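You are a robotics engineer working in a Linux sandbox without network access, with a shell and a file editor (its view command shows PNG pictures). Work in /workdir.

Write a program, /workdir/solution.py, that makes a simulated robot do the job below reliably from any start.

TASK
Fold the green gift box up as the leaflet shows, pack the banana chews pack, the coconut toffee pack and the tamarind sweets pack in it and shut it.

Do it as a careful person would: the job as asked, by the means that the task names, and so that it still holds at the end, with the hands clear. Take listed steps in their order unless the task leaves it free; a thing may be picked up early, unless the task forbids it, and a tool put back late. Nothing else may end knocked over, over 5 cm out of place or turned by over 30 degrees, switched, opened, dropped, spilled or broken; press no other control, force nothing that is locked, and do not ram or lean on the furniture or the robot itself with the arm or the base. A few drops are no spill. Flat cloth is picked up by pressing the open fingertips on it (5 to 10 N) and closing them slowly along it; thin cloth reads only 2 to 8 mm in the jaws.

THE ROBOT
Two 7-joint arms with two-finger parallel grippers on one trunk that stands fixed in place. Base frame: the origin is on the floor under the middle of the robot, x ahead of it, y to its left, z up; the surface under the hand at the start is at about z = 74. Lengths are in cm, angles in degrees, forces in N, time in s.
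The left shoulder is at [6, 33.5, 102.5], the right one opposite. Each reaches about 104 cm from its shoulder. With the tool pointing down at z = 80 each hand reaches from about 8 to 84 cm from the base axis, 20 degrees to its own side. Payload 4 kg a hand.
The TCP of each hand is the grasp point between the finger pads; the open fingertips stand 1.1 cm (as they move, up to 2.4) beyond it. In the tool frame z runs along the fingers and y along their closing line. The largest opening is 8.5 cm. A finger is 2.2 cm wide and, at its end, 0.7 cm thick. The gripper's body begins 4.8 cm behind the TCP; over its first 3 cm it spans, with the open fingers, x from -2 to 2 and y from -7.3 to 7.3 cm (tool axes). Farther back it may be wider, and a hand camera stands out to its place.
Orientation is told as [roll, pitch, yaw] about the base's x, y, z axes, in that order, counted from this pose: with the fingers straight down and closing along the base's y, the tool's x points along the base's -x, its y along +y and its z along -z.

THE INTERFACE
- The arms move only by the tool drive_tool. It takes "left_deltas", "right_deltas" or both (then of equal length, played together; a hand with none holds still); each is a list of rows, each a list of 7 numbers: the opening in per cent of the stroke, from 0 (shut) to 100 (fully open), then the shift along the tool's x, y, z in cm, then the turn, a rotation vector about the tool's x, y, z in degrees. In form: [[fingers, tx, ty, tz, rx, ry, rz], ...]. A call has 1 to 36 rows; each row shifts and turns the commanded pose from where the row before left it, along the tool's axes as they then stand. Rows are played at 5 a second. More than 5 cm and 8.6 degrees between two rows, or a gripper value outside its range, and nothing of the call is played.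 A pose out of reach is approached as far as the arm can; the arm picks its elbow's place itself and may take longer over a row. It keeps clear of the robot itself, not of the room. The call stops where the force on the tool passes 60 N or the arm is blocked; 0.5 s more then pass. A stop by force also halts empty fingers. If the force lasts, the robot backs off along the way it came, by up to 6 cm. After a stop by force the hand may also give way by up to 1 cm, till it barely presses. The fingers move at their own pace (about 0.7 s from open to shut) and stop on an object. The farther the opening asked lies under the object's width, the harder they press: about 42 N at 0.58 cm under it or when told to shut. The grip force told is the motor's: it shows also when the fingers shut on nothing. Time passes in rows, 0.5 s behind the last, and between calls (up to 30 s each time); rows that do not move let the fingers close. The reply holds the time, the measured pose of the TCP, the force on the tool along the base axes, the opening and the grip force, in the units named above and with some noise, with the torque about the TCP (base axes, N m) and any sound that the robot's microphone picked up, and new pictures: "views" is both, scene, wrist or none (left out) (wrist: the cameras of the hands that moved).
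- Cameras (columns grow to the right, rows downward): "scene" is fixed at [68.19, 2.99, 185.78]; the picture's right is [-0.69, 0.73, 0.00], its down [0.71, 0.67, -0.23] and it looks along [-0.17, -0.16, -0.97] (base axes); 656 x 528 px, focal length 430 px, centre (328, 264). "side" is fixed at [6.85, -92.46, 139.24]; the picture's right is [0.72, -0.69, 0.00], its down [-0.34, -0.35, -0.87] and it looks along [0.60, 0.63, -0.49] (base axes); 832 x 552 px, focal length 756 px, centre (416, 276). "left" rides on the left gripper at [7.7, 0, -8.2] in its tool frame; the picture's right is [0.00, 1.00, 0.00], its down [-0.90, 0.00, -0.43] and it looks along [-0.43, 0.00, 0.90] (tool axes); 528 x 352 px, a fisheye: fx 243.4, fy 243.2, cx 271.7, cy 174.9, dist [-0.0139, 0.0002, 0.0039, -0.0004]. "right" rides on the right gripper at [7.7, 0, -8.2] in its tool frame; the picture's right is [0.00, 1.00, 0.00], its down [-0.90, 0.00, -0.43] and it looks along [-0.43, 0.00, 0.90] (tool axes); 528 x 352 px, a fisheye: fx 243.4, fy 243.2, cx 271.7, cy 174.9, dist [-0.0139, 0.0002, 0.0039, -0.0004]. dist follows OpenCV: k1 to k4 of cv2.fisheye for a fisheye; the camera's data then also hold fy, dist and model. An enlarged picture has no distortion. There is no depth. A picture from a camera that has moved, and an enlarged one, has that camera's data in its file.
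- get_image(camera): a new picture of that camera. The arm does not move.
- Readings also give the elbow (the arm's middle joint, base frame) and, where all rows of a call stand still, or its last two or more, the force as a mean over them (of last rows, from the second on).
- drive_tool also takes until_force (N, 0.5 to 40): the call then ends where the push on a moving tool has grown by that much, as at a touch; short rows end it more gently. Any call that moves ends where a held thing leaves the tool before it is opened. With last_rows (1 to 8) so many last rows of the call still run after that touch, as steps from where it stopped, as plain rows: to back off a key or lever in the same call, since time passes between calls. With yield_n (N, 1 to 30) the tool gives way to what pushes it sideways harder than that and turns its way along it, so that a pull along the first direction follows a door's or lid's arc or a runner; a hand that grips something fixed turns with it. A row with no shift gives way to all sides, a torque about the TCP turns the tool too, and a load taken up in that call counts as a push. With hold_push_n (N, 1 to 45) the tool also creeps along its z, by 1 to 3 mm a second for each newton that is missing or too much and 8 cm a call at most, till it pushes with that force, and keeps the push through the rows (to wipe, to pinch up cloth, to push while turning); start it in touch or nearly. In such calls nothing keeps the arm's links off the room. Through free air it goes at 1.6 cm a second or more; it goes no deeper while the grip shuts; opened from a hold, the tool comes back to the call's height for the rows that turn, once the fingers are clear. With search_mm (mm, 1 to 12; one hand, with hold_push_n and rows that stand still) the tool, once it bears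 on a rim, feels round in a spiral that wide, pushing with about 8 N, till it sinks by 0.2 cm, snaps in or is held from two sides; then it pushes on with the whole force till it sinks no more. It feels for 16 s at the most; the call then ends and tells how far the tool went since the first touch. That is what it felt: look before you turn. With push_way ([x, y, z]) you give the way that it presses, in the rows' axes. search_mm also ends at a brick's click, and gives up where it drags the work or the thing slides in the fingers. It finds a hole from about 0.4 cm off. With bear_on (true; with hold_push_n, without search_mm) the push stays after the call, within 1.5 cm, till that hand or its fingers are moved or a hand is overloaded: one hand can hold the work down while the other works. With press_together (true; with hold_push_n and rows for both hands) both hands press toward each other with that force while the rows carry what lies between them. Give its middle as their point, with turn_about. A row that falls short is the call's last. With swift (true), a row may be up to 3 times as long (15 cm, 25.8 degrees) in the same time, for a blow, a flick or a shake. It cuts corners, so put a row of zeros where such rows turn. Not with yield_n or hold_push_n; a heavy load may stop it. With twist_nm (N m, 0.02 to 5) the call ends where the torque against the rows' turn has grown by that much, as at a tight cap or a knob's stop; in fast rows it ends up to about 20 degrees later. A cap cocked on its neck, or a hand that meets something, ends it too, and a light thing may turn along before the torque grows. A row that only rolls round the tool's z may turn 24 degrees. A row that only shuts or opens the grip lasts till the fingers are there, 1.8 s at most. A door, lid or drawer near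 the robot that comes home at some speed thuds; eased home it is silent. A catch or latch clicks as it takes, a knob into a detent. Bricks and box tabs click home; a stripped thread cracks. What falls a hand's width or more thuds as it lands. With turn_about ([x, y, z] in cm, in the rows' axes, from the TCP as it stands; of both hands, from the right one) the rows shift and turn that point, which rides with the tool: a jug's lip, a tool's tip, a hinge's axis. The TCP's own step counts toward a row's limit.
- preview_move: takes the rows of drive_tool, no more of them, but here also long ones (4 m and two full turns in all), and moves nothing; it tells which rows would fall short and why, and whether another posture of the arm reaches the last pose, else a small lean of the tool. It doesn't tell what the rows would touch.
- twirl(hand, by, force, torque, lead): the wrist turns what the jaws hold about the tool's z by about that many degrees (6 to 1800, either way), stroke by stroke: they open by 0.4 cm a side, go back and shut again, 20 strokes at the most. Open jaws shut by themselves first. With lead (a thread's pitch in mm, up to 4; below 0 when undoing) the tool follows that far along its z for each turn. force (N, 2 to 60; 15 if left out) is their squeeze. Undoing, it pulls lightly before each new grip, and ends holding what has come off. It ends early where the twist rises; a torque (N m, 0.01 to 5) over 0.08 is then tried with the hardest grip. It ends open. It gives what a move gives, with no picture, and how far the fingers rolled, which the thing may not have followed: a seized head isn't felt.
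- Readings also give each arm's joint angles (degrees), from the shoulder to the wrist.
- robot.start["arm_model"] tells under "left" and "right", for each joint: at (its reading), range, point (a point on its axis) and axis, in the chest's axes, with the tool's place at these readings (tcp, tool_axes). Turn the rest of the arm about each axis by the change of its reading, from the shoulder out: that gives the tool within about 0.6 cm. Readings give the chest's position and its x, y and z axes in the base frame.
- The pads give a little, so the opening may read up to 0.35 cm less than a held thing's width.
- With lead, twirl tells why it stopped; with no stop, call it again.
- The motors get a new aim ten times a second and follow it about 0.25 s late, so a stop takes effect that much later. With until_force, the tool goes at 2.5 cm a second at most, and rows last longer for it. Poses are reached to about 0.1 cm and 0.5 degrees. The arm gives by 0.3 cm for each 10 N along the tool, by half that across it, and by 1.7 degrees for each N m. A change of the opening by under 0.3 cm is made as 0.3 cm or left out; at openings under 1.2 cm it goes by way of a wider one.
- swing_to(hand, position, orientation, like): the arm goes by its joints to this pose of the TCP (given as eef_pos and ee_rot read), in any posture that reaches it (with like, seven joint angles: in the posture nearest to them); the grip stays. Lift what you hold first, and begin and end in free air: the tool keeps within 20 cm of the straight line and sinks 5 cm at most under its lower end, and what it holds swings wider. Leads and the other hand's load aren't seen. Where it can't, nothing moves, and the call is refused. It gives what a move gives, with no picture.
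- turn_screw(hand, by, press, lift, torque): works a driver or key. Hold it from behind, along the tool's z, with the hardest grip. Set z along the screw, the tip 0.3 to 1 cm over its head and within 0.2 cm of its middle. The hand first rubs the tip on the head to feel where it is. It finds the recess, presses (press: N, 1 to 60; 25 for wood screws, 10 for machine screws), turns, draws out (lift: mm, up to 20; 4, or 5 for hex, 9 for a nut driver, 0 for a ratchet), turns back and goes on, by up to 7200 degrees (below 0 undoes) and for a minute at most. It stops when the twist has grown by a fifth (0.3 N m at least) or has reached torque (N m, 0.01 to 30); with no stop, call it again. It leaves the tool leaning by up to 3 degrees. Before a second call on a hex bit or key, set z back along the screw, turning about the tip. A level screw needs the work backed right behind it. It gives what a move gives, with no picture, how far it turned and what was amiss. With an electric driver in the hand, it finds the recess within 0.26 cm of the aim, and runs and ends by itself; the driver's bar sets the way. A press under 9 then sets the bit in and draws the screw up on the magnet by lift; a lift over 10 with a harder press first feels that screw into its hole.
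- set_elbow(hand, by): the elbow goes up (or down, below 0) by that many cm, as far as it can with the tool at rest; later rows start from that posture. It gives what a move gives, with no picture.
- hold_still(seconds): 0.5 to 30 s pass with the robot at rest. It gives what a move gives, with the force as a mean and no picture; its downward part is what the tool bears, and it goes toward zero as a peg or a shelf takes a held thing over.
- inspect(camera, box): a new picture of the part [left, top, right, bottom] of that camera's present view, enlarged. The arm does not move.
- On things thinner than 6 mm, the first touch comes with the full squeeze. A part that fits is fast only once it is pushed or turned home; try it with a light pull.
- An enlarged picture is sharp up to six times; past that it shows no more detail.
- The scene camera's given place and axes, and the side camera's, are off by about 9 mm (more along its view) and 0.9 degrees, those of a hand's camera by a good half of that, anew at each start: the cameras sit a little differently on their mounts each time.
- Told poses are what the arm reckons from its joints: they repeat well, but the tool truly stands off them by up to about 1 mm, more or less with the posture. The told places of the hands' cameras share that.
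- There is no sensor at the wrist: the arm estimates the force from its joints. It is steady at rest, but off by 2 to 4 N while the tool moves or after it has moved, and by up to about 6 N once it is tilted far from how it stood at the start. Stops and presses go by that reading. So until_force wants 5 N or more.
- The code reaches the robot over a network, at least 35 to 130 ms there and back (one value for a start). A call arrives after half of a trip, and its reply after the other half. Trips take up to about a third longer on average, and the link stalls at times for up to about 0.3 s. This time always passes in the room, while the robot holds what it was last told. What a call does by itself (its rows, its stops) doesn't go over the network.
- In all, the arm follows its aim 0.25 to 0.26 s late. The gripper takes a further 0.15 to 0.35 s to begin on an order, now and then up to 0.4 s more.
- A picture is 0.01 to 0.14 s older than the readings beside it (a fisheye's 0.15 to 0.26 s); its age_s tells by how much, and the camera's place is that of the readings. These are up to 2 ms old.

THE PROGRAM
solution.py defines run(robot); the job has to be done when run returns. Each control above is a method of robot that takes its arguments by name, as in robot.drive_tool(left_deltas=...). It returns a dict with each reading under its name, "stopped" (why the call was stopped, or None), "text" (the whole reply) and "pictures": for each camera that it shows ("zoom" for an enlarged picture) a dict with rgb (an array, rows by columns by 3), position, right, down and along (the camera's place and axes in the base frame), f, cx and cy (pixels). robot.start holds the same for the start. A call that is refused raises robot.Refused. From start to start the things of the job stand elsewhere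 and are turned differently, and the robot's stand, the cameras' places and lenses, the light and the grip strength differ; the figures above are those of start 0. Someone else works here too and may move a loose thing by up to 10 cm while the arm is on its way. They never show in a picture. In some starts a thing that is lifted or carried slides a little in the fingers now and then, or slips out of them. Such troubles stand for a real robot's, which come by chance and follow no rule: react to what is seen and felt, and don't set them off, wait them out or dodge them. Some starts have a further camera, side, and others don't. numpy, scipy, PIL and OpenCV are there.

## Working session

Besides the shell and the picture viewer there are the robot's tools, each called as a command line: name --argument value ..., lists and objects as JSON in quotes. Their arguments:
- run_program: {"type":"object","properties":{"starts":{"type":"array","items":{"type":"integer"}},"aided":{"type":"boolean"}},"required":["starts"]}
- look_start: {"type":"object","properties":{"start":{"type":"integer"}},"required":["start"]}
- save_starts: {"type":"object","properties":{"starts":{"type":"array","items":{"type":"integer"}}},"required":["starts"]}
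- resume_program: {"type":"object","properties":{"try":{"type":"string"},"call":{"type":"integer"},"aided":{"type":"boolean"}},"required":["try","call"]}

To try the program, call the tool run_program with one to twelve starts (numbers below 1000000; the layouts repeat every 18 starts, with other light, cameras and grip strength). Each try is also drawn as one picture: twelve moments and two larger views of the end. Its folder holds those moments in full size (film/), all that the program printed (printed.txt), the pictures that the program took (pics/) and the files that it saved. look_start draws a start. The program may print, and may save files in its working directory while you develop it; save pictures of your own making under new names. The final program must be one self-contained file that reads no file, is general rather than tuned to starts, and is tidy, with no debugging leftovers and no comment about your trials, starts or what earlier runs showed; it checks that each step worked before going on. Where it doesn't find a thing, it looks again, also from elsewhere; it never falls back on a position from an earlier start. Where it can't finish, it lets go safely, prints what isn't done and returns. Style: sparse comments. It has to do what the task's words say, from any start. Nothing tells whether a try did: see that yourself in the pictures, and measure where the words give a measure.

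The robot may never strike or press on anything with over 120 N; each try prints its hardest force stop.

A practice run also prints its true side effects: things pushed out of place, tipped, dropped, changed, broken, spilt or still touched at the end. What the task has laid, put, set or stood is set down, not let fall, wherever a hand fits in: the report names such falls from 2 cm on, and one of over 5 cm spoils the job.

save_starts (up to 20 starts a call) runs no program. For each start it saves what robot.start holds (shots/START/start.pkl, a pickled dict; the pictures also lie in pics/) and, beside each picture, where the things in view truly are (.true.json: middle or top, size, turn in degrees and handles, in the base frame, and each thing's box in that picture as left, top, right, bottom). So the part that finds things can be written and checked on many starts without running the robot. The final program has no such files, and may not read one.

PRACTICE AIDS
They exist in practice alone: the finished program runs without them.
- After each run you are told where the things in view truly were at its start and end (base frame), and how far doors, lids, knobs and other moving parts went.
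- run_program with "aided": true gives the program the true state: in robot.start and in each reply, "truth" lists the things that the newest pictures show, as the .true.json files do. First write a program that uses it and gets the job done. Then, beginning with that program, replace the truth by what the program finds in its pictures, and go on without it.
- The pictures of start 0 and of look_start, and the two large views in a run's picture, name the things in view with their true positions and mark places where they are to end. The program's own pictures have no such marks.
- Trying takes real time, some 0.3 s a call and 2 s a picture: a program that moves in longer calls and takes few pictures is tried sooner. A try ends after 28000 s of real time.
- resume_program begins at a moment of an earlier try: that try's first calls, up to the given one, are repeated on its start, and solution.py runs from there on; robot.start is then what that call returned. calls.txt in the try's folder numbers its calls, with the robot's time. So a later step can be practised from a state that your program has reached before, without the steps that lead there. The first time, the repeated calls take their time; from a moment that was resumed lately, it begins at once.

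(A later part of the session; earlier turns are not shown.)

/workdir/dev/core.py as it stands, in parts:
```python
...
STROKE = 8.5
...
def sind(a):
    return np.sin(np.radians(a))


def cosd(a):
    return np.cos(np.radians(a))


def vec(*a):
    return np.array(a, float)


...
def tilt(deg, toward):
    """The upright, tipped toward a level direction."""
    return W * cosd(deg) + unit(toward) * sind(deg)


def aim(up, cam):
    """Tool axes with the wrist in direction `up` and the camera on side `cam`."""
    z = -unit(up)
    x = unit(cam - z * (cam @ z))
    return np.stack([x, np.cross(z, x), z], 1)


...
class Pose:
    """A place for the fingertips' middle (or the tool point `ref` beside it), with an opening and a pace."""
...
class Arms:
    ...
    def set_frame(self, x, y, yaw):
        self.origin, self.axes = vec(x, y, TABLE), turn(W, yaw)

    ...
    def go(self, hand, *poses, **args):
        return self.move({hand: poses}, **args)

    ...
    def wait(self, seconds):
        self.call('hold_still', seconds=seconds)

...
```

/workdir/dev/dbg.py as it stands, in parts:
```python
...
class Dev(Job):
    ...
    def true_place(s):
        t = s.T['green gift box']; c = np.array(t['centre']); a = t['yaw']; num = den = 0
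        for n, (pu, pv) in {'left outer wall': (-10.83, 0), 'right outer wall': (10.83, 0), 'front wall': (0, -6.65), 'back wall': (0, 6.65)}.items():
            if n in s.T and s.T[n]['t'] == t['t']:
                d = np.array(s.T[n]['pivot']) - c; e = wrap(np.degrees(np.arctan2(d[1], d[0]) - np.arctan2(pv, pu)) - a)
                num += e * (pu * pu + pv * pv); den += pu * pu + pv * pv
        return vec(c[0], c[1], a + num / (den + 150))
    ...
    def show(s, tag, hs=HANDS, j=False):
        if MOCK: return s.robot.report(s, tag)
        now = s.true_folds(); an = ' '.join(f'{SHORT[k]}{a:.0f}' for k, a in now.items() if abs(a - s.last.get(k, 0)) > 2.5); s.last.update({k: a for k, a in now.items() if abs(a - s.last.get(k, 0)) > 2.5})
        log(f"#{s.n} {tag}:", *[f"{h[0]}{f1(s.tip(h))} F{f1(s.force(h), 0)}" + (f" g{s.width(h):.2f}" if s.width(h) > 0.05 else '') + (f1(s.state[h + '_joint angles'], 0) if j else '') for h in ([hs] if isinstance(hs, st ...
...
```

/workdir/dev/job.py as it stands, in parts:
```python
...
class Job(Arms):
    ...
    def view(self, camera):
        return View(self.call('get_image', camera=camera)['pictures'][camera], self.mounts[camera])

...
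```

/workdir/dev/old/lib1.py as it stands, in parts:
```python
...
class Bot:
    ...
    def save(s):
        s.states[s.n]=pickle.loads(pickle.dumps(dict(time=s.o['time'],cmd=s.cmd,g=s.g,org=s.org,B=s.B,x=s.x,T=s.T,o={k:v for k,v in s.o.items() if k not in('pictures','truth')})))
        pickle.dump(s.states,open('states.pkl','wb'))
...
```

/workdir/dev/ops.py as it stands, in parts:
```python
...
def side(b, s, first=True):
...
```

```bash
cd /workdir; cut -c1-220 runs/053_start103/log.txt | sed -n 30,125p
```

```text
#69 STEP raise the back wall
#71 hold: r[4.0 20.7 0.7] F[4 -6 20] g8.56 box[-0.1 0.0 0.1] 
#74 edge 0.02: l[-15.9 20.6 -0.0] F[-8 -1 4] box[-0.1 0.1 0.1] 
#75 pried: l[-12.1 20.6 4.9] F[-1 2 3] box[-0.1 0.1 0.1] LW74
#79 hold: r[-3.0 -3.4 0.8] F[6 -4 30] g8.56 box[-0.1 0.0 0.1] LW38
#80 wing: l[-11.1 19.1 1.6] F[2 1 -0] g0.29 box[-0.1 0.0 -0.0] LW45
#81 160: l[-11.7 -0.4 9.4] F[-2 7 20] g0.35[-48 94 -64 70 -1 84 136] box[-0.1 0.1 -0.1] BW146 LID-32 LBE-23 LW-18
#90 LOOK t230 [50.3 10.8 -90.5] q0.99 box[-0.1 -0.0 -0.2] BW87 LID-17 LW3/4 LBE-28/-27 RBE-28 FW2
#90 STEP raise the front wall
#92 hold: l[-1.9 -8.5 0.4] F[1 -3 32] g8.56 box[-0.1 -0.0 -0.2] BW87 LBE-27
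#95 edge -0.26: r[17.1 -9.5 -0.0] F[14 -0 13] box[-0.1 -0.0 -0.2] RBE-27
#96 pried: r[13.2 -9.5 5.7] F[9 -3 20] box[-0.1 -0.0 -0.2] RFE68
#100 hold: l[-1.0 1.8 0.3] F[-3 -7 29] g8.61 box[-0.1 -0.0 -0.2] RFE34 LID-17
#101 ear: r[12.1 -10.2 1.9] F[-2 3 7] g0.29 box[-0.1 -0.0 -0.2] RFE42
#102 150: r[12.5 -4.3 3.2] F[2 -3 6] g0.32[-30 73 -56 118 -38 2 67] box[-0.1 0.1 0.2] FW148 RFE-34 LFE-29
#111 LOOK t305 [50.4 10.8 -90.5] q1.00 box[-0.1 0.0 -0.3] FW85 LFE-16/-17 RFE-1/2 BW87 LID-18
#111 STEP turn the ears in
#113 hold: l[-3.0 -0.4 0.3] F[0 -3 24] g7.36 box[-0.1 0.0 -0.2] FW85 RFE2 LFE-17
   #120>> stopped in row 5 (left hand): the held thing left the tool; the commanded pose is now the measured one
#125 LOOK t349 [50.4 10.8 -90.5] q1.00 box[-0.0 0.0 -0.2] RFE88/89 RBE93/88 FW83 BW80 LID-18
#125 STEP turn the ears in
#127 hold: r[2.9 -0.5 0.4] F[4 -8 25] g7.33 box[-0.1 0.0 -0.2] RBE88 RFE89 BW80
   #134>> stopped in row 5 (right hand): the held thing left the tool; the commanded pose is now the measured one
#139 LOOK t393 [50.5 10.8 -90.5] q1.00 box[-0.1 0.0 -0.2] LFE88/82 LBE87/87 FW80 BW76 LID-18
#139 STEP raise a side
#141 hold: r[3.6 0.3 0.7] F[5 -7 30] g2.11 box[-0.1 0.0 -0.3] FW82 LFE82 BW76 LBE87
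#144 edge -0.07: l[-24.9 0.0 -0.0] F[-12 0 3] box[-0.1 0.0 -0.2] 
#145 pried: l[-20.8 0.0 5.9] F[-4 -1 9] box[-0.1 0.0 -0.2] LT6 LI63
   #153>> stopped in row 6 (right hand): the held thing left the tool; the commanded pose is now the measured one
#158 LOOK t444 [50.6 10.8 -90.5] q1.00 box[-0.1 -0.1 -0.3] LO48/48 LI34/33 FW79 BW76 LID-18
#158 STEP roll a side in
   #160>> stopped in row 10 (right hand): the held thing left the tool; the commanded pose is now the measured one
#161 drawn: r[10.4 -0.1 6.1] F[0 -4 11] g4.48[21 50 -30 80 27 58 33] box[-0.2 0.3 0.5] FW92 BW88 LT2 LI33
#163 down: l[-10.0 2.0 3.6] F[6 3 5] g2.32[4 40 -26 132 -53 -33 37] box[-0.2 0.4 0.5] LFE90 LO90 LT20 LI137 LBE90 LW4
#164 clamp: l[-10.6 2.9 3.3] F[3 0 5] g1.15[2 44 -28 135 -44 -44 29] box[-0.3 0.9 -1.3] LT47 LI128
   #170>> heard: click, click
#171 pressed: l[-10.6 3.0 1.6] F[-2 -4 35] g1.31 box[-0.3 1.0 -0.8] RFE85 LT94 LI87
#183 LOOK t507 [51.7 10.9 -91.3] q1.00 box[-0.1 -0.1 0.1] LID-21
#183 STEP raise a side
#185 hold: l[-3.7 0.3 0.6] F[-0 -4 29] g2.16 box[-0.1 -0.1 0.0] 
#188 edge -0.21: r[24.7 0.1 -0.0] F[11 -1 10] box[-0.1 -0.0 0.1] 
#189 pried: r[20.7 0.1 5.9] F[9 -5 14] box[-0.1 -0.0 0.1] RT5 RI64
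   #197>> stopped in row 5 (left hand): the held thing left the tool; the commanded pose is now the measured one
#202 LOOK t556 [51.8 11.0 -91.3] q1.00 box[-0.0 -0.1 0.1] RO48/48 RI34/33 LID-21
#202 STEP roll a side in
#204 drawn: l[-10.4 0.1 6.7] F[0 -3 19] g4.56[6 38 -12 97 11 46 68] box[-0.0 -0.1 0.1] RI33
   #206>> stopped in row 8 (right hand): the held thing left the tool; the commanded pose is now the measured one
#207 down: r[9.9 1.9 3.5] F[-3 -2 9] g2.21[15 61 -57 104 -82 -67 60] box[0.1 -0.1 0.1] RT24 RO90 RI135 RFE90
#208 clamp: r[10.5 2.9 3.1] F[-0 -6 8] g0.96[17 61 -54 107 -75 -69 53] box[0.1 0.3 1.3] RT56 RI124
   #209>> stopped in row 4 (left hand): the held thing left the tool; the commanded pose is now the measured one
   #215>> heard: click, click
#216 pressed: r[10.3 3.2 1.8] F[4 -5 33] g1.36 box[0.0 0.8 0.6] RT87 RI94
#228 LOOK t621 [52.5 10.7 -90.5] q1.00 box[-0.1 -0.0 -0.4] LID-19
#228 STEP crease the wings
#229 wings: l[-13.1 7.9 15.0] F[1 1 1] g0.29[-5 45 -11 68 -7 74 86] r[12.9 8.1 15.1] F[0 -2 4] g0.29[14 52 -18 55 -2 75 64] box[-0.0 0.4 0.2] LID-7
#242 LOOK t655 [53.9 10.6 -90.7] q1.00 box[-0.2 -0.1 -0.3] LW64/64 RW62/64 LID-11/-13
#243 STEP fold the wings in
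#244 pinched: l[-6.7 7.8 13.9] F[-0 0 2] g1.52[-20 62 -20 66 -38 79 106] r[6.7 7.9 13.9] F[3 2 2] g1.76[-6 63 -32 69 -36 57 94] box[-0.4 -0.0 0.7] RW154 LID-16 LW163
#251 LOOK t682 [54.2 11.6 -90.3] q0.99 box[-0.2 -0.1 0.1] LW96/96 RW89/91 LID-14/-15
#252 STEP crease the tuck flap
#253 holds: r[10.5 -1.5 4.2] F[-1 1 3] g0.96 box[0.0 -0.1 0.3] RW90 BW90 LW96
#254 tuck: l[-2.0 8.3 22.4] F[2 2 -0] g0.29[-1 45 -13 58 -16 81 83] box[0.0 -0.1 0.3] LID-7
#255 folded: l[-2.0 14.9 14.6] F[4 4 2] g0.29[-26 73 -50 125 14 -68 133] box[0.0 -0.1 0.0] BW85 LID-50 TK134
#263 LOOK t717 [54.2 11.4 -90.4] q0.99 box[-0.2 -0.1 0.2] TK75/76 LID-27/-28
#266 banana 0.73 [48.5 47.8 -1.0] err[0.0 -0.2 -1.0]
#269 gripped: l[-0.1 0.1 0.8] F[1 -3 -1] g4.99 box[-0.2 -0.1 0.3] RT84 LID-28 TK76
#274 LOOK t732 [54.2 11.5 -90.3] q1.00 box[-0.1 -0.1 0.1] LID-27
#277 banana 0.65 [54.6 15.0 0.0] err[-0.1 -0.1 0.0]
#278 down: l[-3.5 0.5 1.1] F[2 1 -1] g4.99 box[-0.1 -0.1 -0.0] BW90
#287 LOOK t751 [54.2 11.5 -90.2] q1.00 box[-0.1 -0.1 0.0] LID-27
#287 banana 0.71 [54.8 17.3 1.0] err[-0.1 -0.3 0.0]
   in box [-5.8  0.6 91.2]
#289 coconut 0.74 [67.7 37.9 0.0] err[0.2 -0.1 0.0]
#292 gripped: l[0.1 0.0 0.8] F[0 -1 0] g4.80 box[-0.1 -0.1 0.0] 
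#297 LOOK t765 [54.2 11.5 -90.2] q1.00 box[-0.1 -0.1 0.0] LID-28
#300 coconut 0.69 [54.3 8.0 0.0] err[-0.1 -0.1 0.0]
#301 down: l[3.5 0.6 1.1] F[3 1 -2] g4.80 box[-0.1 -0.1 0.1] 
#310 LOOK t784 [54.2 11.6 -90.1] q0.88 box[-0.0 -0.1 -0.0] LID-27
#310 coconut 0.75 [54.5 5.2 -1.0] err[-0.1 -0.2 0.0]
   in box [ 6.4  0.3 89.1]
#312 tamarind 0.85 [42.9 -30.6 193.0] err[-0.0 -0.1 0.0]
#315 gripped: r[0.1 0.0 1.2] F[0 -0 3] g4.61 box[-0.0 -0.1 -0.1] 
#320 LOOK t797 [54.2 11.5 -90.2] q0.92 box[-0.1 -0.1 0.0] LID-27
#323 tamarind 0.66 [54.8 11.6 180.0] err[0.0 0.2 0.0]
#324 down: r[-0.0 0.2 1.5] F[1 -1 4] g4.61 box[-0.1 -0.1 -0.0] 
#332 LOOK t814 [54.2 11.5 -90.2] q0.95 box[-0.1 -0.1 0.0] LID-27
#332 tamarind 0.83 [54.6 11.6 180.0] err[-0.0 0.1 0.0]
   in box [ -0.1   0.4 270.2]
#332 STEP stand the lid up
#340 LOOK t834 [54.1 11.5 -90.0] q0.90 box[-0.1 -0.1 -0.2] LID-3/-5
#341 STEP shut the lid
#343 low: l[-0.0 -3.1 8.3] F[3 4 -0] g4.88[7 30 -18 120 18 8 54] box[-0.2 0.4 -0.2] LID72 TK114
#344 shut: l[0.0 -4.9 6.6] F[1 -1 3] g6.85 box[-0.2 0.1 -0.2] FW89 LID91 TK89
#350 LOOK t874 [54.2 11.6 -90.2] q1.00 box[-0.1 -0.0 0.0] LID106 TK90
```

```bash
cd /workdir; cat > solution.py <<'EOF'
def run(robot):
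    s = robot.start
    print(s['text'][:900])
    for cam in ('side', 'scene'):
        try:
            o = robot.get_image(camera=cam)
        except robot.Refused as e:
            print(e); continue
        print(cam, [(t['name'][15:], t.get('now'), t.get('centre') if t['name'] == 'green gift box' else '', t.get('yaw') if t['name'] == 'green gift box' else '') for t in o.get('truth', []) if 'box' in t['name']])
    robot.get_image(camera='left'); robot.get_image(camera='right')
EOF
```

```text
(no output)
```

resume_program --try "052_start103" --call 193 --aided true

```text
start 103: the program ran to its end; ended at 534 s after 4 calls; force stops 0; side effects: gift box is still touched; gift box right inner is still touched; picture: runs/054_start103/film.png
truly, at the start (base frame, cm): green gift box middle [59.4, 6.3, 74.1], turned -167.0 degrees; banana chews pack middle [48.5, 34.7, 75.1], turned 81.0 degrees; green gift box inside top [59.5, 5.9, 74.3], turned -167.0 degrees; coconut toffee pack middle [63.2, 29.0, 75.1], turned -90.0 degrees; tamarind sweets pack middle [42.9, -30.5, 75.1], turned -167.0 degrees; green gift box right back ear middle [48.5, -6.3, 74.1], turned to 0.0 degrees (shut 90.0, open 0.0); green gift box front wall middle [57.2, 15.9, 74.1], turned to 0.0 degrees (shut 90.0, open 0.0); green gift box right lid wing middle [52.1, -15.7, 74.1], turned to 0.0 degrees (shut 90.0, open 0.0); green gift box right wall top middle [42.2, 2.3, 74.1], turned to 0.0 degrees (shut 90.0, open 0.0); green gift box right outer wall middle [45.7, 3.1, 74.1], turned to 0.0 degrees (shut 90.0, open 0.0); green gift box right inner wall middle [38.7, 1.5, 74.1], turned to 0.0 degrees (shut 90.0, open 0.0); green gift box right front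 ear middle [44.0, 12.8, 74.1], turned to -0.0 degrees (shut 90.0, open 0.0); green gift box left front ear middle [70.3, 18.9, 74.1], turned to -0.0 degrees (shut 90.0, open 0.0); green gift box back wall middle [61.7, -3.3, 74.1], turned to -0.0 degrees (shut 90.0, open 0.0); green gift box lid middle [63.9, -12.8, 74.1], turned to 0.0 degrees (shut 90.0, open 0.0); green gift box tuck flap middle [66.0, -22.0, 74.1], turned to -0.0 degrees (shut 90.0, open 0.0)
truly, at the end (base frame, cm): green gift box middle [51.9, 11.1, 74.1], turned -91.0 degrees; banana chews pack middle [39.4, 42.0, 75.1], turned 0.0 degrees; green gift box inside top [52.3, 11.1, 74.3], turned -91.0 degrees; coconut toffee pack middle [67.6, 38.0, 75.1], turned 0.0 degrees; tamarind sweets pack middle [42.9, -30.5, 75.1], turned -167.0 degrees; green gift box right inner wall middle [51.3, -10.1, 74.2], turned to -0.0 degrees (shut 90.0, open 0.0); green gift box left inner wall middle [52.1, 21.2, 77.4], turned to 87.8 degrees (shut 90.0, open 0.0); green gift box left outer wall middle [52.1, 22.0, 77.4], turned to 89.6 degrees (shut 90.0, open 0.0); green gift box left back ear middle [55.9, 21.5, 77.3], turned to 89.6 degrees (shut 90.0, open 0.0); green gift box left wall top middle [52.1, 21.6, 80.6], turned to 91.6 degrees (shut 90.0, open 0.0); green gift box right wall top middle [51.4, -6.6, 74.2], turned to 0.0 degrees (shut 90.0, open 0.0); green gift box back wall middle [58.6, 10.9, 77.4], turned to 88.6 degrees (shut 90.0, open 0.0); green gift box front wall middle [45.3, 11.3, 77.4], turned to 91.0 degrees (shut 90.0, open 0.0); green gift box right outer wall middle [51.5, -3.0, 74.2], turned to 0.0 degrees (shut 90.0, open 0.0); green gift box lid middle [60.9, 10.9,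 86.8], turned to -18.7 degrees (shut 90.0, open 0.0); green gift box right front ear middle [48.0, 0.4, 77.2], turned to 83.0 degrees (shut 90.0, open 0.0)
truly, parts that move: green gift box right back ear turns from 90 (shut) to 0 (open) degrees: 0 at the start, -28.5 to 150.7 on the way, 86.7 at the end; green gift box front wall turns from 90 (shut) to 0 (open) degrees: 0 at the start, 0 to 148.2 on the way, 91 at the end; green gift box right lid wing turns from 90 (shut) to 0 (open) degrees: 0 at the start, 0 to 0.6 on the way, 0.4 at the end; green gift box right wall top turns from 90 (shut) to 0 (open) degrees: 0 at the start, 0 to 0.1 on the way, 0 at the end; green gift box right outer wall turns from 90 (shut) to 0 (open) degrees: 0 at the start, 0 to 0.1 on the way, 0 at the end; green gift box right inner wall turns from 90 (shut) to 0 (open) degrees: 0 at the start, 0 to 0 on the way, -0 at the end; green gift box right front ear turns from 90 (shut) to 0 (open) degrees: -0 at the start, -33.7 to 152.6 on the way, 83 at the end; green gift box left front ear turns from 90 (shut) to 0 (open) degrees: -0 at the start, -33.3 to 154.2 on the way, 89.6 at the end
time: 534.0
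left_eef_pos: [52.43, 15.55, 76.87]
left_ee_rot: [0.1, 19.8, 88.3]
left_contact_force: [-5.5, 0.5, 28.4]
left_torque: [0.65, 0.27, 0.02]
left_gripper_width: 2.03
left_grip_force: 5.3
left_joint angles: [-4.2, 47.5, -19.5, 100.4, -10.3, 31.8, 91.5]
left_elbow: [36.68, 35.8, 131.08]
right_eef_pos: [51.35, -13.64, 76.43]
right_ee_rot: [-0.9, -0.1, -1.9]
right_contact_force: [-1.7, -11.5, 9.7]
right_torque: [0.06, -0.07, 0.07]
right_gripper_width: 0.0
right_grip_force: 31.0
right_joint angles: [-1.5, 54.4, -42.6, 95.0, 46.8, 50.4, 117.0]
right_elbow: [39.91, -34.59, 127.29]
right joints allow a turn about the tool's z of: [360.0, -70.0]
chest position: [-0.07, -0.03, 102.49]
chest axes: [[1.0, 0.0, 0.0008], [0.0, 1.0, 0.0003], [-0.0008, -0.0003, 1.0]]
side [('', None, [51.9, 11.1, 74.1], -91.0), ('inside', None, '', ''), ('right inner wall', -0.0, '', ''), ('left inner wall', 87.8, '', ''), ('left outer wall', 89.6, '', ''), ('left back ear', 89.6, '', ''), ('left wall top', 91.6, '', ''), ('left front ear', 89.6, '', ''), ('right wall top', 0.0, '', ''), ('back wall', 88.6, '', ''), ('front wall', 91.0, '', ''), ('right outer wall', 0.0, '', ''), ('lid', -18.7, '', '')]
scene [('', None, [51.9, 11.1, 74.1], -91.0), ('inside', None, '', ''), ('right inner wall', -0.0, '', ''), ('left inner wall', 87.8, '', ''), ('left outer wall', 89.6, '', ''), ('left back ear', 89.6, '', ''), ('left wall top', 91.6, '', ''), ('left front ear', 89.6, '', ''), ('right wall top', 0.0, '', ''), ('back wall', 88.6, '', ''), ('front wall', 91.0, '', ''), ('right outer wall', 0.0, '', ''), ('lid', -18.7, '', '')]
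```

```bash
cd /workdir; ls -d runs/054*; cat runs/054*/printed.txt; ls runs/054*/pics
```

```text
runs/054_start103
time: 534.0
left_eef_pos: [52.43, 15.55, 76.87]
left_ee_rot: [0.1, 19.8, 88.3]
left_contact_force: [-5.5, 0.5, 28.4]
left_torque: [0.65, 0.27, 0.02]
left_gripper_width: 2.03
left_grip_force: 5.3
left_joint angles: [-4.2, 47.5, -19.5, 100.4, -10.3, 31.8, 91.5]
left_elbow: [36.68, 35.8, 131.08]
right_eef_pos: [51.35, -13.64, 76.43]
right_ee_rot: [-0.9, -0.1, -1.9]
right_contact_force: [-1.7, -11.5, 9.7]
right_torque: [0.06, -0.07, 0.07]
right_gripper_width: 0.0
right_grip_force: 31.0
right_joint angles: [-1.5, 54.4, -42.6, 95.0, 46.8, 50.4, 117.0]
right_elbow: [39.91, -34.59, 127.29]
right joints allow a turn about the tool's z of: [360.0, -70.0]
chest position: [-0.07, -0.03, 102.49]
chest axes: [[1.0, 0.0, 0.0008], [0.0, 1.0, 0.0003], [-0.0008, -0.0003, 1.0]]
side [('', None, [51.9, 11.1, 74.1], -91.0), ('inside', None, '', ''), ('right inner wall', -0.0, '', ''), ('left inner wall', 87.8, '', ''), ('left outer wall', 89.6, '', ''), ('left back ear', 89.6, '', ''), ('left wall top', 91.6, '', ''), ('left front ear', 89.6, '', ''), ('right wall top', 0.0, '', ''), ('back wall', 88.6, '', ''), ('front wall', 91.0, '', ''), ('right outer wall', 0.0, '', ''), ('lid', -18.7, '', '')]
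scene [('', None, [51.9, 11.1, 74.1], -91.0), ('inside', None, '', ''), ('right inner wall', -0.0, '', ''), ('left inner wall', 87.8, '', ''), ('left outer wall', 89.6, '', ''), ('left back ear', 89.6, '', ''), ('left wall top', 91.6, '', ''), ('left front ear', 89.6, '', ''), ('right wall top', 0.0, '', ''), ('back wall', 88.6, '', ''), ('front wall', 91.0, '', ''), ('right outer wall', 0.0, '', ''), ('lid', -18.7, '', '')]
233_side.json
233_side.png
234_scene.json
234_scene.png
235_left.json
235_left.png
236_right.json
236_right.png
```

resume_program --try "052_start103" --call 194 --aided true

```text
start 103: the program ran to its end; ended at 539 s after 4 calls; force stops 0; side effects: gift box is still touched; gift box right inner is still touched; picture: runs/055_start103/film.png
truly, at the start (base frame, cm): green gift box middle [59.4, 6.3, 74.1], turned -167.0 degrees; banana chews pack middle [48.5, 34.7, 75.1], turned 81.0 degrees; green gift box inside top [59.5, 5.9, 74.3], turned -167.0 degrees; coconut toffee pack middle [63.2, 29.0, 75.1], turned -90.0 degrees; tamarind sweets pack middle [42.9, -30.5, 75.1], turned -167.0 degrees; green gift box right back ear middle [48.5, -6.3, 74.1], turned to 0.0 degrees (shut 90.0, open 0.0); green gift box front wall middle [57.2, 15.9, 74.1], turned to 0.0 degrees (shut 90.0, open 0.0); green gift box right lid wing middle [52.1, -15.7, 74.1], turned to 0.0 degrees (shut 90.0, open 0.0); green gift box right wall top middle [42.2, 2.3, 74.1], turned to 0.0 degrees (shut 90.0, open 0.0); green gift box right outer wall middle [45.7, 3.1, 74.1], turned to 0.0 degrees (shut 90.0, open 0.0); green gift box right inner wall middle [38.7, 1.5, 74.1], turned to 0.0 degrees (shut 90.0, open 0.0);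 green gift box right front ear middle [44.0, 12.8, 74.1], turned to -0.0 degrees (shut 90.0, open 0.0); green gift box left front ear middle [70.3, 18.9, 74.1], turned to -0.0 degrees (shut 90.0, open 0.0); green gift box back wall middle [61.7, -3.3, 74.1], turned to -0.0 degrees (shut 90.0, open 0.0); green gift box lid middle [63.9, -12.8, 74.1], turned to 0.0 degrees (shut 90.0, open 0.0); green gift box tuck flap middle [66.0, -22.0, 74.1], turned to -0.0 degrees (shut 90.0, open 0.0)
truly, at the end (base frame, cm): green gift box middle [51.9, 11.1, 74.1], turned -92.0 degrees; banana chews pack middle [39.4, 42.0, 75.1], turned 0.0 degrees; green gift box inside top [52.3, 11.1, 74.3], turned -92.0 degrees; coconut toffee pack middle [67.6, 38.0, 75.1], turned 0.0 degrees; tamarind sweets pack middle [42.9, -30.5, 75.1], turned -167.0 degrees; green gift box right inner wall middle [51.4, -8.1, 77.2], turned to 63.4 degrees (shut 90.0, open 0.0); green gift box left inner wall middle [52.1, 21.3, 77.4], turned to 87.8 degrees (shut 90.0, open 0.0); green gift box left outer wall middle [52.2, 22.0, 77.4], turned to 89.6 degrees (shut 90.0, open 0.0); green gift box left back ear middle [55.9, 21.5, 77.3], turned to 89.6 degrees (shut 90.0, open 0.0); green gift box left wall top middle [52.1, 21.6, 80.6], turned to 91.6 degrees (shut 90.0, open 0.0); green gift box back wall middle [58.6, 10.9, 77.4], turned to 88.6 degrees (shut 90.0, open 0.0); green gift box front wall middle [45.3, 11.3, 77.4], turned to 91.0 degrees (shut 90.0, open 0.0); green gift box right wall top middle [51.4, -6.6, 74.2], turned to 4.4 degrees (shut 90.0, open 0.0); green gift box right outer wall middle [51.5, -3.0, 74.1], turned to -0.1 degrees (shut 90.0, open 0.0); green gift box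 right front ear middle [48.0, 0.4, 77.2], turned to 83.0 degrees (shut 90.0, open 0.0); green gift box right back ear middle [55.3, 0.4, 77.3], turned to 86.7 degrees (shut 90.0, open 0.0)
truly, parts that move: green gift box right back ear turns from 90 (shut) to 0 (open) degrees: 0 at the start, 0 to 86.7 on the way, 86.7 at the end; green gift box front wall turns from 90 (shut) to 0 (open) degrees: 0 at the start, 0 to 91 on the way, 91 at the end; green gift box right lid wing turns from 90 (shut) to 0 (open) degrees: 0 at the start, 0 to 0 on the way, 0 at the end; green gift box right wall top turns from 90 (shut) to 0 (open) degrees: 0 at the start, 0 to 4.5 on the way, 4.4 at the end; green gift box right outer wall turns from 90 (shut) to 0 (open) degrees: 0 at the start, -0.1 to 0 on the way, -0.1 at the end; green gift box right inner wall turns from 90 (shut) to 0 (open) degrees: 0 at the start, 0 to 63.4 on the way, 63.4 at the end; green gift box right front ear turns from 90 (shut) to 0 (open) degrees: -0 at the start, -0 to 83 on the way, 83 at the end; green gift box left front ear turns from 90 (shut) to 0 (open) degrees: -0 at the start, -0 to -0 on the way, -0 at the end
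time: 538.4
left_eef_pos: [52.44, 15.55, 76.87]
left_ee_rot: [0.1, 19.8, 88.3]
left_contact_force: [-5.3, 0.6, 28.2]
left_torque: [0.64, 0.25, 0.04]
left_gripper_width: 2.03
left_grip_force: 5.0
left_joint angles: [-4.2, 47.5, -19.5, 100.4, -10.3, 31.8, 91.5]
left_elbow: [36.68, 35.8, 131.08]
right_eef_pos: [51.44, -9.72, 82.23]
right_ee_rot: [-0.5, -0.1, -1.9]
right_contact_force: [-3.1, -7.7, 14.9]
right_torque: [-0.16, 0.0, -0.12]
right_gripper_width: 0.0
right_grip_force: 31.0
right_joint angles: [1.4, 50.9, -46.3, 89.3, 41.7, 58.5, 118.1]
right_elbow: [38.41, -32.99, 129.39]
right joints allow a turn about the tool's z of: [360.0, -70.0]
chest position: [-0.07, -0.02, 102.49]
chest axes: [[1.0, 0.0, 0.0009], [0.0, 1.0, 0.0002], [-0.0009, -0.0002, 1.0]]
side [('', None, [51.9, 11.1, 74.1], -92.0), ('inside', None, '', ''), ('right inner wall', 63.3, '', ''), ('left inner wall', 87.8, '', ''), ('left outer wall', 89.6, '', ''), ('left back ear', 89.6, '', ''), ('left wall top', 91.6, '', ''), ('back wall', 88.6, '', ''), ('front wall', 91.0, '', ''), ('right wall top', 4.5, '', ''), ('right outer wall', -0.1, '', ''), ('right front ear', 83.0, '', ''), ('right back ear', 86.7, '', '')]
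scene [('', None, [51.9, 11.1, 74.1], -92.0), ('inside', None, '', ''), ('right inner wall', 63.4, '', ''), ('left inner wall', 87.8, '', ''), ('left outer wall', 89.6, '', ''), ('left back ear', 89.6, '', ''), ('left wall top', 91.6, '', ''), ('back wall', 88.6, '', ''), ('front wall', 91.0, '', ''), ('right wall top', 4.5, '', ''), ('right outer wall', -0.1, '', ''), ('right front ear', 83.0, '', ''), ('right back ear', 86.7, '', '')]
```

resume_program --try "052_start103" --call 197 --aided true

```text
start 103: the program ran to its end; ended at 548 s after 4 calls; force stops 0; side effects: gift box is still touched; gift box right inner is still touched; picture: runs/056_start103/film.png
truly, at the start (base frame, cm): green gift box middle [59.4, 6.3, 74.1], turned -167.0 degrees; banana chews pack middle [48.5, 34.7, 75.1], turned 81.0 degrees; green gift box inside top [59.5, 5.9, 74.3], turned -167.0 degrees; coconut toffee pack middle [63.2, 29.0, 75.1], turned -90.0 degrees; tamarind sweets pack middle [42.9, -30.5, 75.1], turned -167.0 degrees; green gift box right back ear middle [48.5, -6.3, 74.1], turned to 0.0 degrees (shut 90.0, open 0.0); green gift box front wall middle [57.2, 15.9, 74.1], turned to 0.0 degrees (shut 90.0, open 0.0); green gift box right lid wing middle [52.1, -15.7, 74.1], turned to 0.0 degrees (shut 90.0, open 0.0); green gift box right wall top middle [42.2, 2.3, 74.1], turned to 0.0 degrees (shut 90.0, open 0.0); green gift box right outer wall middle [45.7, 3.1, 74.1], turned to 0.0 degrees (shut 90.0, open 0.0); green gift box right inner wall middle [38.7, 1.5, 74.1], turned to 0.0 degrees (shut 90.0, open 0.0); green gift box right front ear middle [44.0, 12.8, 74.1], turned to -0.0 degrees (shut 90.0, open 0.0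); green gift box left front ear middle [70.3, 18.9, 74.1], turned to -0.0 degrees (shut 90.0, open 0.0); green gift box back wall middle [61.7, -3.3, 74.1], turned to -0.0 degrees (shut 90.0, open 0.0); green gift box lid middle [63.9, -12.8, 74.1], turned to 0.0 degrees (shut 90.0, open 0.0); green gift box tuck flap middle [66.0, -22.0, 74.1], turned to -0.0 degrees (shut 90.0, open 0.0)
truly, at the end (base frame, cm): green gift box middle [51.9, 11.1, 74.1], turned -92.0 degrees; banana chews pack middle [39.4, 42.0, 75.1], turned 0.0 degrees; green gift box inside top [52.3, 11.1, 74.3], turned -92.0 degrees; coconut toffee pack middle [67.6, 38.0, 75.1], turned 0.0 degrees; tamarind sweets pack middle [42.9, -30.5, 75.1], turned -167.0 degrees; green gift box right inner wall middle [51.5, -3.4, 78.2], turned to 86.1 degrees (shut 90.0, open 0.0); green gift box left inner wall middle [52.2, 21.3, 77.4], turned to 87.9 degrees (shut 90.0, open 0.0); green gift box left outer wall middle [52.2, 22.0, 77.4], turned to 89.6 degrees (shut 90.0, open 0.0); green gift box left back ear middle [55.9, 21.5, 77.3], turned to 89.6 degrees (shut 90.0, open 0.0); green gift box right back ear middle [55.3, 0.4, 77.3], turned to 86.7 degrees (shut 90.0, open 0.0); green gift box right front ear middle [47.9, 0.5, 77.3], turned to 85.5 degrees (shut 90.0, open 0.0); green gift box left wall top middle [52.2, 21.6, 80.6], turned to 91.5 degrees (shut 90.0, open 0.0); green gift box back wall middle [58.6, 10.9, 77.4], turned to 88.7 degrees (shut 90.0, open 0.0); green gift box right outer wall middle [51.5, -2.8, 75.1], turned to 16.9 degrees (shut 90.0, open 0.0); green gift box right wall top middle [51.4, -6.1, 76.4], turned to 48.3 degrees (shut 90.0, open 0.0); green gift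 box front wall middle [45.2, 11.3, 77.4], turned to 89.4 degrees (shut 90.0, open 0.0)
truly, parts that move: green gift box right back ear turns from 90 (shut) to 0 (open) degrees: 0 at the start, 0 to 86.7 on the way, 86.7 at the end; green gift box front wall turns from 90 (shut) to 0 (open) degrees: 0 at the start, 0 to 91 on the way, 89.4 at the end; green gift box right lid wing turns from 90 (shut) to 0 (open) degrees: 0 at the start, 0 to 0.4 on the way, 0.4 at the end; green gift box right wall top turns from 90 (shut) to 0 (open) degrees: 0 at the start, 0 to 49.5 on the way, 48.3 at the end; green gift box right outer wall turns from 90 (shut) to 0 (open) degrees: 0 at the start, -0.1 to 18.7 on the way, 16.9 at the end; green gift box right inner wall turns from 90 (shut) to 0 (open) degrees: 0 at the start, 0 to 86.1 on the way, 86.1 at the end; green gift box right front ear turns from 90 (shut) to 0 (open) degrees: -0 at the start, -0 to 85.5 on the way, 85.5 at the end; green gift box left front ear turns from 90 (shut) to 0 (open) degrees: -0 at the start, -0 to -0 on the way, -0 at the end
time: 547.8
left_eef_pos: [52.47, 15.55, 76.87]
left_ee_rot: [0.1, 19.8, 88.3]
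left_contact_force: [-5.1, 0.3, 28.5]
left_torque: [0.63, 0.28, 0.02]
left_gripper_width: 2.03
left_grip_force: 4.9
left_joint angles: [-4.2, 47.5, -19.5, 100.4, -10.3, 31.8, 91.4]
left_elbow: [36.68, 35.8, 131.08]
right_eef_pos: [51.63, -1.34, 82.92]
right_ee_rot: [53.5, 0.0, -1.8]
right_contact_force: [3.0, -2.9, 4.7]
right_torque: [-0.67, 0.28, 0.51]
right_gripper_width: 8.24
right_grip_force: 0.8
right_joint angles: [-29.1, 75.9, -68.7, 103.8, 34.1, 20.3, 145.4]
right_elbow: [41.11, -53.59, 113.29]
right joints allow a turn about the tool's z of: [360.0, -60.0]
chest position: [-0.05, -0.01, 102.49]
chest axes: [[1.0, 0.0001, 0.0007], [-0.0001, 1.0, 0.0001], [-0.0007, -0.0001, 1.0]]
side [('', None, [51.9, 11.1, 74.1], -92.0), ('inside', None, '', ''), ('right inner wall', 86.1, '', ''), ('left inner wall', 87.9, '', ''), ('left outer wall', 89.6, '', ''), ('left back ear', 89.6, '', ''), ('right back ear', 86.7, '', ''), ('right front ear', 85.5, '', ''), ('left wall top', 91.5, '', ''), ('back wall', 88.7, '', ''), ('right outer wall', 18.6, '', ''), ('right wall top', 49.3, '', ''), ('front wall', 89.4, '', '')]
scene [('', None, [51.9, 11.1, 74.1], -92.0), ('inside', None, '', ''), ('right inner wall', 86.1, '', ''), ('left inner wall', 87.9, '', ''), ('left outer wall', 89.6, '', ''), ('left back ear', 89.6, '', ''), ('right back ear', 86.7, '', ''), ('right front ear', 85.5, '', ''), ('left wall top', 91.5, '', ''), ('back wall', 88.7, '', ''), ('right outer wall', 18.6, '', ''), ('right wall top', 49.3, '', ''), ('front wall', 89.4, '', '')]
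```

```bash
cd /workdir; ls runs/056*/pics runs/056*/film; python3 - <<'EOF'
from PIL import Image
import glob
d=glob.glob('runs/056*/pics')[0]
s=Image.open(glob.glob(d+'/*side.png')[-1]); r=Image.open(sorted(glob.glob(d+'/*right.png'))[-1]); l=Image.open(sorted(glob.glob(d+'/*left.png'))[-1])
m=Image.new('RGB',(1360,704)); m.paste(s,(0,0)); m.paste(r,(832,0)); m.paste(l,(832,352)); m.save('tmp/m.png')
EOF
```

```text
runs/056_start103/film:
00_531s.png
01_531s.png
02_531s.png
03_548s.png
04_548s.png
05_548s.png
06_548s.png
07_548s.png
08_548s.png
09_548s.png
10_548s.png
11_548s.png

runs/056_start103/pics:
238_side.json
238_side.png
239_scene.json
239_scene.png
240_left.json
240_left.png
241_right.json
241_right.png
```

View /workdir/tmp/m.png

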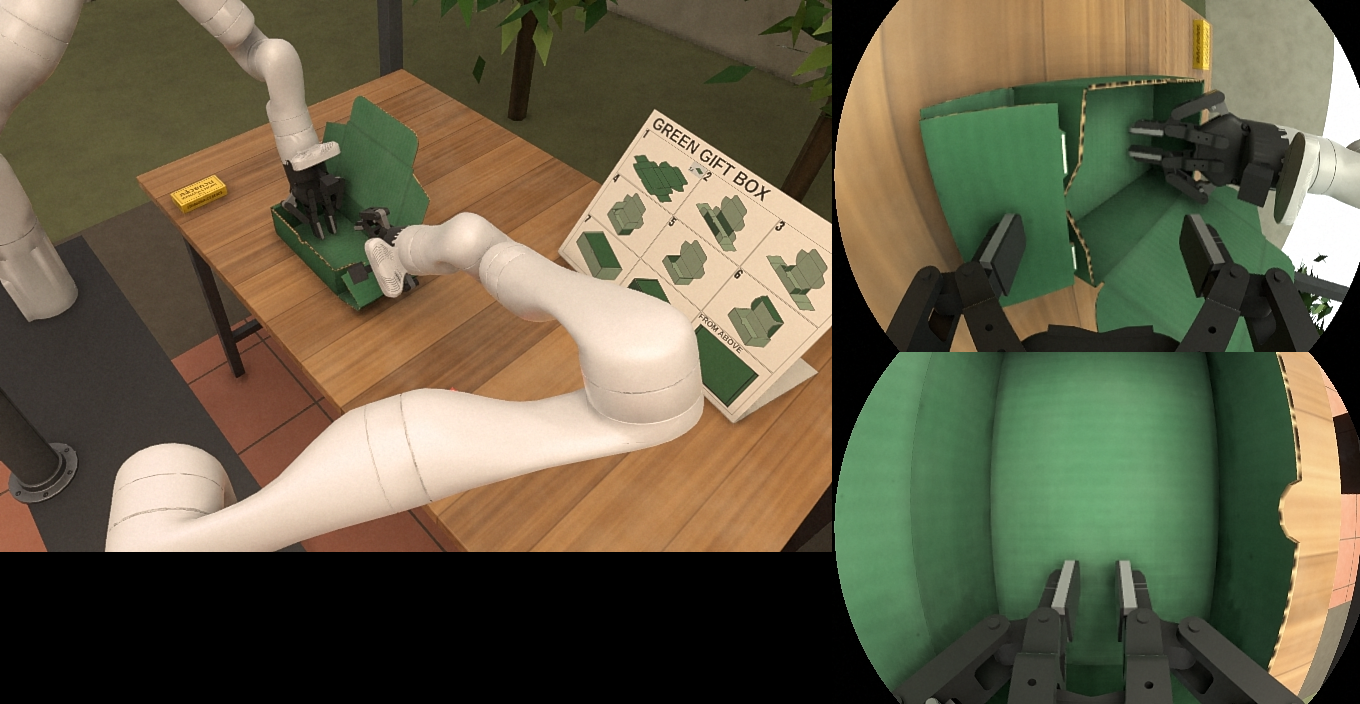

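resume_program --try "053_start103" --call 192 --aided true

```text
start 103: the program ran to its end; ended at 532 s after 4 calls; force stops 0; side effects: gift box is still touched; gift box right inner is still touched; picture: runs/057_start103/film.png
truly, at the start (base frame, cm): green gift box middle [59.4, 6.3, 74.1], turned -167.0 degrees; banana chews pack middle [48.5, 34.7, 75.1], turned 81.0 degrees; green gift box inside top [59.5, 5.9, 74.3], turned -167.0 degrees; coconut toffee pack middle [63.2, 29.0, 75.1], turned -90.0 degrees; tamarind sweets pack middle [42.9, -30.5, 75.1], turned -167.0 degrees; green gift box right back ear middle [48.5, -6.3, 74.1], turned to 0.0 degrees (shut 90.0, open 0.0); green gift box front wall middle [57.2, 15.9, 74.1], turned to 0.0 degrees (shut 90.0, open 0.0); green gift box right lid wing middle [52.1, -15.7, 74.1], turned to 0.0 degrees (shut 90.0, open 0.0); green gift box right wall top middle [42.2, 2.3, 74.1], turned to 0.0 degrees (shut 90.0, open 0.0); green gift box right outer wall middle [45.7, 3.1, 74.1], turned to 0.0 degrees (shut 90.0, open 0.0); green gift box right inner wall middle [38.7, 1.5, 74.1], turned to 0.0 degrees (shut 90.0, open 0.0); green gift box right front ear middle [44.0, 12.8, 74.1], turned to -0.0 degrees (shut 90.0, open 0.0); green gift box left front ear middle [70.3, 18.9, 74.1], turned to -0.0 degrees (shut 90.0, open 0.0); green gift box back wall middle [61.7, -3.3, 74.1], turned to -0.0 degrees (shut 90.0, open 0.0); green gift box lid middle [63.9, -12.8, 74.1], turned to 0.0 degrees (shut 90.0, open 0.0); green gift box tuck flap middle [66.0, -22.0, 74.1], turned to -0.0 degrees (shut 90.0, open 0.0)
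truly, at the end (base frame, cm): green gift box middle [51.7, 11.0, 74.1], turned -91.0 degrees; banana chews pack middle [48.5, 48.0, 75.1], turned 0.0 degrees; green gift box inside top [52.1, 11.0, 74.3], turned -91.0 degrees; coconut toffee pack middle [67.5, 38.0, 75.1], turned 0.0 degrees; tamarind sweets pack middle [42.9, -30.5, 75.1], turned -167.0 degrees; green gift box right inner wall middle [51.4, -1.5, 83.2], turned to 50.8 degrees (shut 90.0, open 0.0); green gift box right wall top middle [51.4, -3.1, 80.2], turned to 9.5 degrees (shut 90.0, open 0.0); green gift box left inner wall middle [51.9, 21.1, 77.4], turned to 86.9 degrees (shut 90.0, open 0.0); green gift box right outer wall middle [51.4, -1.4, 77.0], turned to 61.1 degrees (shut 90.0, open 0.0); green gift box left outer wall middle [51.9, 21.8, 77.4], turned to 89.6 degrees (shut 90.0, open 0.0); green gift box left back ear middle [55.7, 21.4, 77.4], turned to 89.6 degrees (shut 90.0, open 0.0); green gift box left wall top middle [51.9, 21.5, 80.6], turned to 92.5 degrees (shut 90.0, open 0.0); green gift box right back ear middle [55.2, 0.3, 77.4], turned to 87.2 degrees (shut 90.0, open 0.0); green gift box right front ear middle [47.8, 0.5, 77.3], turned to 88.1 degrees (shut 90.0, open 0.0); green gift box back wall middle [58.5, 10.8, 77.4], turned to 87.9 degrees (shut 90.0, open 0.0); green gift box front wall middle [45.1, 11.1, 77.4], turned to 90.3 degrees (shut 90.0, open 0.0)
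truly, parts that move: green gift box right back ear turns from 90 (shut) to 0 (open) degrees: 0 at the start, -27 to 150.7 on the way, 87.2 at the end; green gift box front wall turns from 90 (shut) to 0 (open) degrees: 0 at the start, 0 to 148.4 on the way, 90.3 at the end; green gift box right lid wing turns from 90 (shut) to 0 (open) degrees: 0 at the start, 0 to 0.5 on the way, 0.4 at the end; green gift box right wall top turns from 90 (shut) to 0 (open) degrees: 0 at the start, -0.1 to 9.7 on the way, 9.5 at the end; green gift box right outer wall turns from 90 (shut) to 0 (open) degrees: 0 at the start, -0.1 to 61.1 on the way, 61.1 at the end; green gift box right inner wall turns from 90 (shut) to 0 (open) degrees: 0 at the start, 0 to 64.7 on the way, 50.8 at the end; green gift box right front ear turns from 90 (shut) to 0 (open) degrees: -0 at the start, -33.8 to 153.2 on the way, 88.1 at the end; green gift box left front ear turns from 90 (shut) to 0 (open) degrees: -0 at the start, -34.1 to 154.3 on the way, 89.6 at the end
time: 532.0
left_eef_pos: [52.22, 15.43, 76.87]
left_ee_rot: [-0.2, 20.0, 88.5]
left_contact_force: [-4.0, 0.4, 29.9]
left_torque: [0.37, 0.6, 0.03]
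left_gripper_width: 2.16
left_grip_force: 4.7
left_joint angles: [-4.5, 47.3, -20.1, 101.2, -10.1, 30.9, 91.1]
left_elbow: [36.58, 36.0, 131.18]
right_eef_pos: [51.6, -1.54, 83.43]
right_ee_rot: [53.3, -0.1, -1.5]
right_contact_force: [-0.4, -7.1, 9.4]
right_torque: [-0.29, 0.18, 0.05]
right_gripper_width: 8.32
right_grip_force: 0.1
right_joint angles: [-29.7, 76.4, -70.4, 103.7, 37.3, 21.9, 142.5]
right_elbow: [40.91, -53.99, 112.99]
right joints allow a turn about the tool's z of: [360.0, -60.0]
chest position: [-0.07, -0.02, 102.49]
chest axes: [[1.0, 0.0, 0.0008], [0.0, 1.0, 0.0002], [-0.0008, -0.0002, 1.0]]
side [('', None, [51.7, 11.0, 74.1], -91.0), ('inside', None, '', ''), ('right inner wall', 51.1, '', ''), ('right wall top', 9.6, '', ''), ('left inner wall', 86.9, '', ''), ('right outer wall', 61.0, '', ''), ('left outer wall', 89.6, '', ''), ('left back ear', 89.6, '', ''), ('left wall top', 92.5, '', ''), ('left front ear', 89.6, '', ''), ('right back ear', 87.2, '', ''), ('right front ear', 88.1, '', ''), ('back wall', 87.9, '', '')]
scene [('', None, [51.7, 11.0, 74.1], -91.0), ('inside', None, '', ''), ('right inner wall', 50.9, '', ''), ('right wall top', 9.6, '', ''), ('left inner wall', 86.9, '', ''), ('right outer wall', 61.0, '', ''), ('left outer wall', 89.6, '', ''), ('left back ear', 89.6, '', ''), ('left wall top', 92.5, '', ''), ('left front ear', 89.6, '', ''), ('right back ear', 87.2, '', ''), ('right front ear', 88.1, '', ''), ('back wall', 87.9, '', '')]
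```

```bash
cd /workdir; cat > tmp/tri.py <<'EOF'
from PIL import Image
import glob, sys
d=sorted(glob.glob(f'runs/{sys.argv[1]}*/pics'))[0]
ss=glob.glob(d+'/*side.png') or glob.glob(d+'/*scene.png')
s=Image.open(sorted(ss)[-1]); r=Image.open(sorted(glob.glob(d+'/*right.png'))[-1]); l=Image.open(sorted(glob.glob(d+'/*left.png'))[-1])
m=Image.new('RGB',(1360,704)); m.paste(s,(0,0)); m.paste(r,(832,0)); m.paste(l,(832,352)); m.save('tmp/m.png')
EOF
python3 tmp/tri.py 057
```

```text
(no output)
```

View /workdir/tmp/m.png

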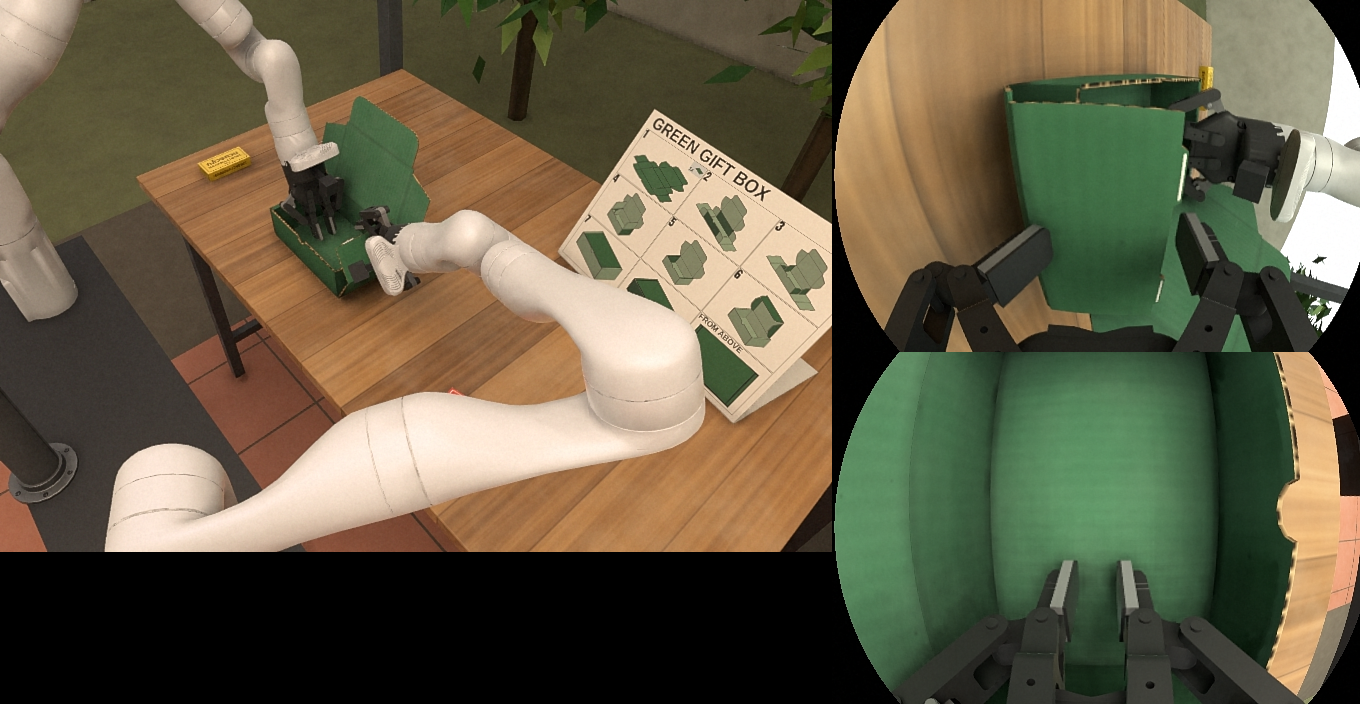

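```bash
cd /workdir; cat > tmp/t_side.py <<'EOF'
def run(robot):
    j = Dev(robot); j.view('scene'); j.view('left'); j.place = j.true_place(); j.set_frame(*j.place)
    s, hand = 1, 'right'
    def under(u, w, gap, step=1.0):
        return Pose(vec(s * (u + DU), 0, w + DW) - vec(s * cosd(54), 0, -sind(54)) * gap / 2, aim(tilt(54, s * U), -V), gap, step)
    def push(u, w, step=1.0, lean=42):
        return Pose((s * (u + DU), 0, w + DW), aim(tilt(lean, s * U), -s * U), 0, step)
    j.show('begin', hand)
    j.go(hand, under(26.5, 6, 7, 3), under(25.5, 0.7, 7, 2))
    for p in PATH:
        j.go(hand, under(*p)); j.show(f'under {p}', hand)
    j.wait(1)
    j.go(hand, under(PATH[-1][0] + 3, PATH[-1][1] + 0.2, STROKE, 2), under(24, 8, STROKE, 2), push(24, 7, 2), push(21, 3.3, 2, 52)); j.show('rest', hand)
    for p in ((18, 3.5, 1, 52), (16, 5.2, 1, 50), (13.8, 6.6, 1, 46), (11.3, 7.3)):
        j.go(hand, push(*p)); j.show(f'push {p}', hand)
    j.wait(3)
    j.go(hand, push(12.5, 7.6, 0.6), push(18.5, 8, 2), Pose((s * 24, 0, 12), aim(tilt(30, s * U), -V), 5)); j.show('end', hand)
EOF
dev/mk "DU, DW = 0, 0
PATH = [(19.2,0.7,7),(18.7,2.6,7.5),(17.6,4.5,8.5),(16.2,6,8.5),(14.6,7,8.5)]
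$(cat tmp/t_side.py)"
```

```text
(no output)
```

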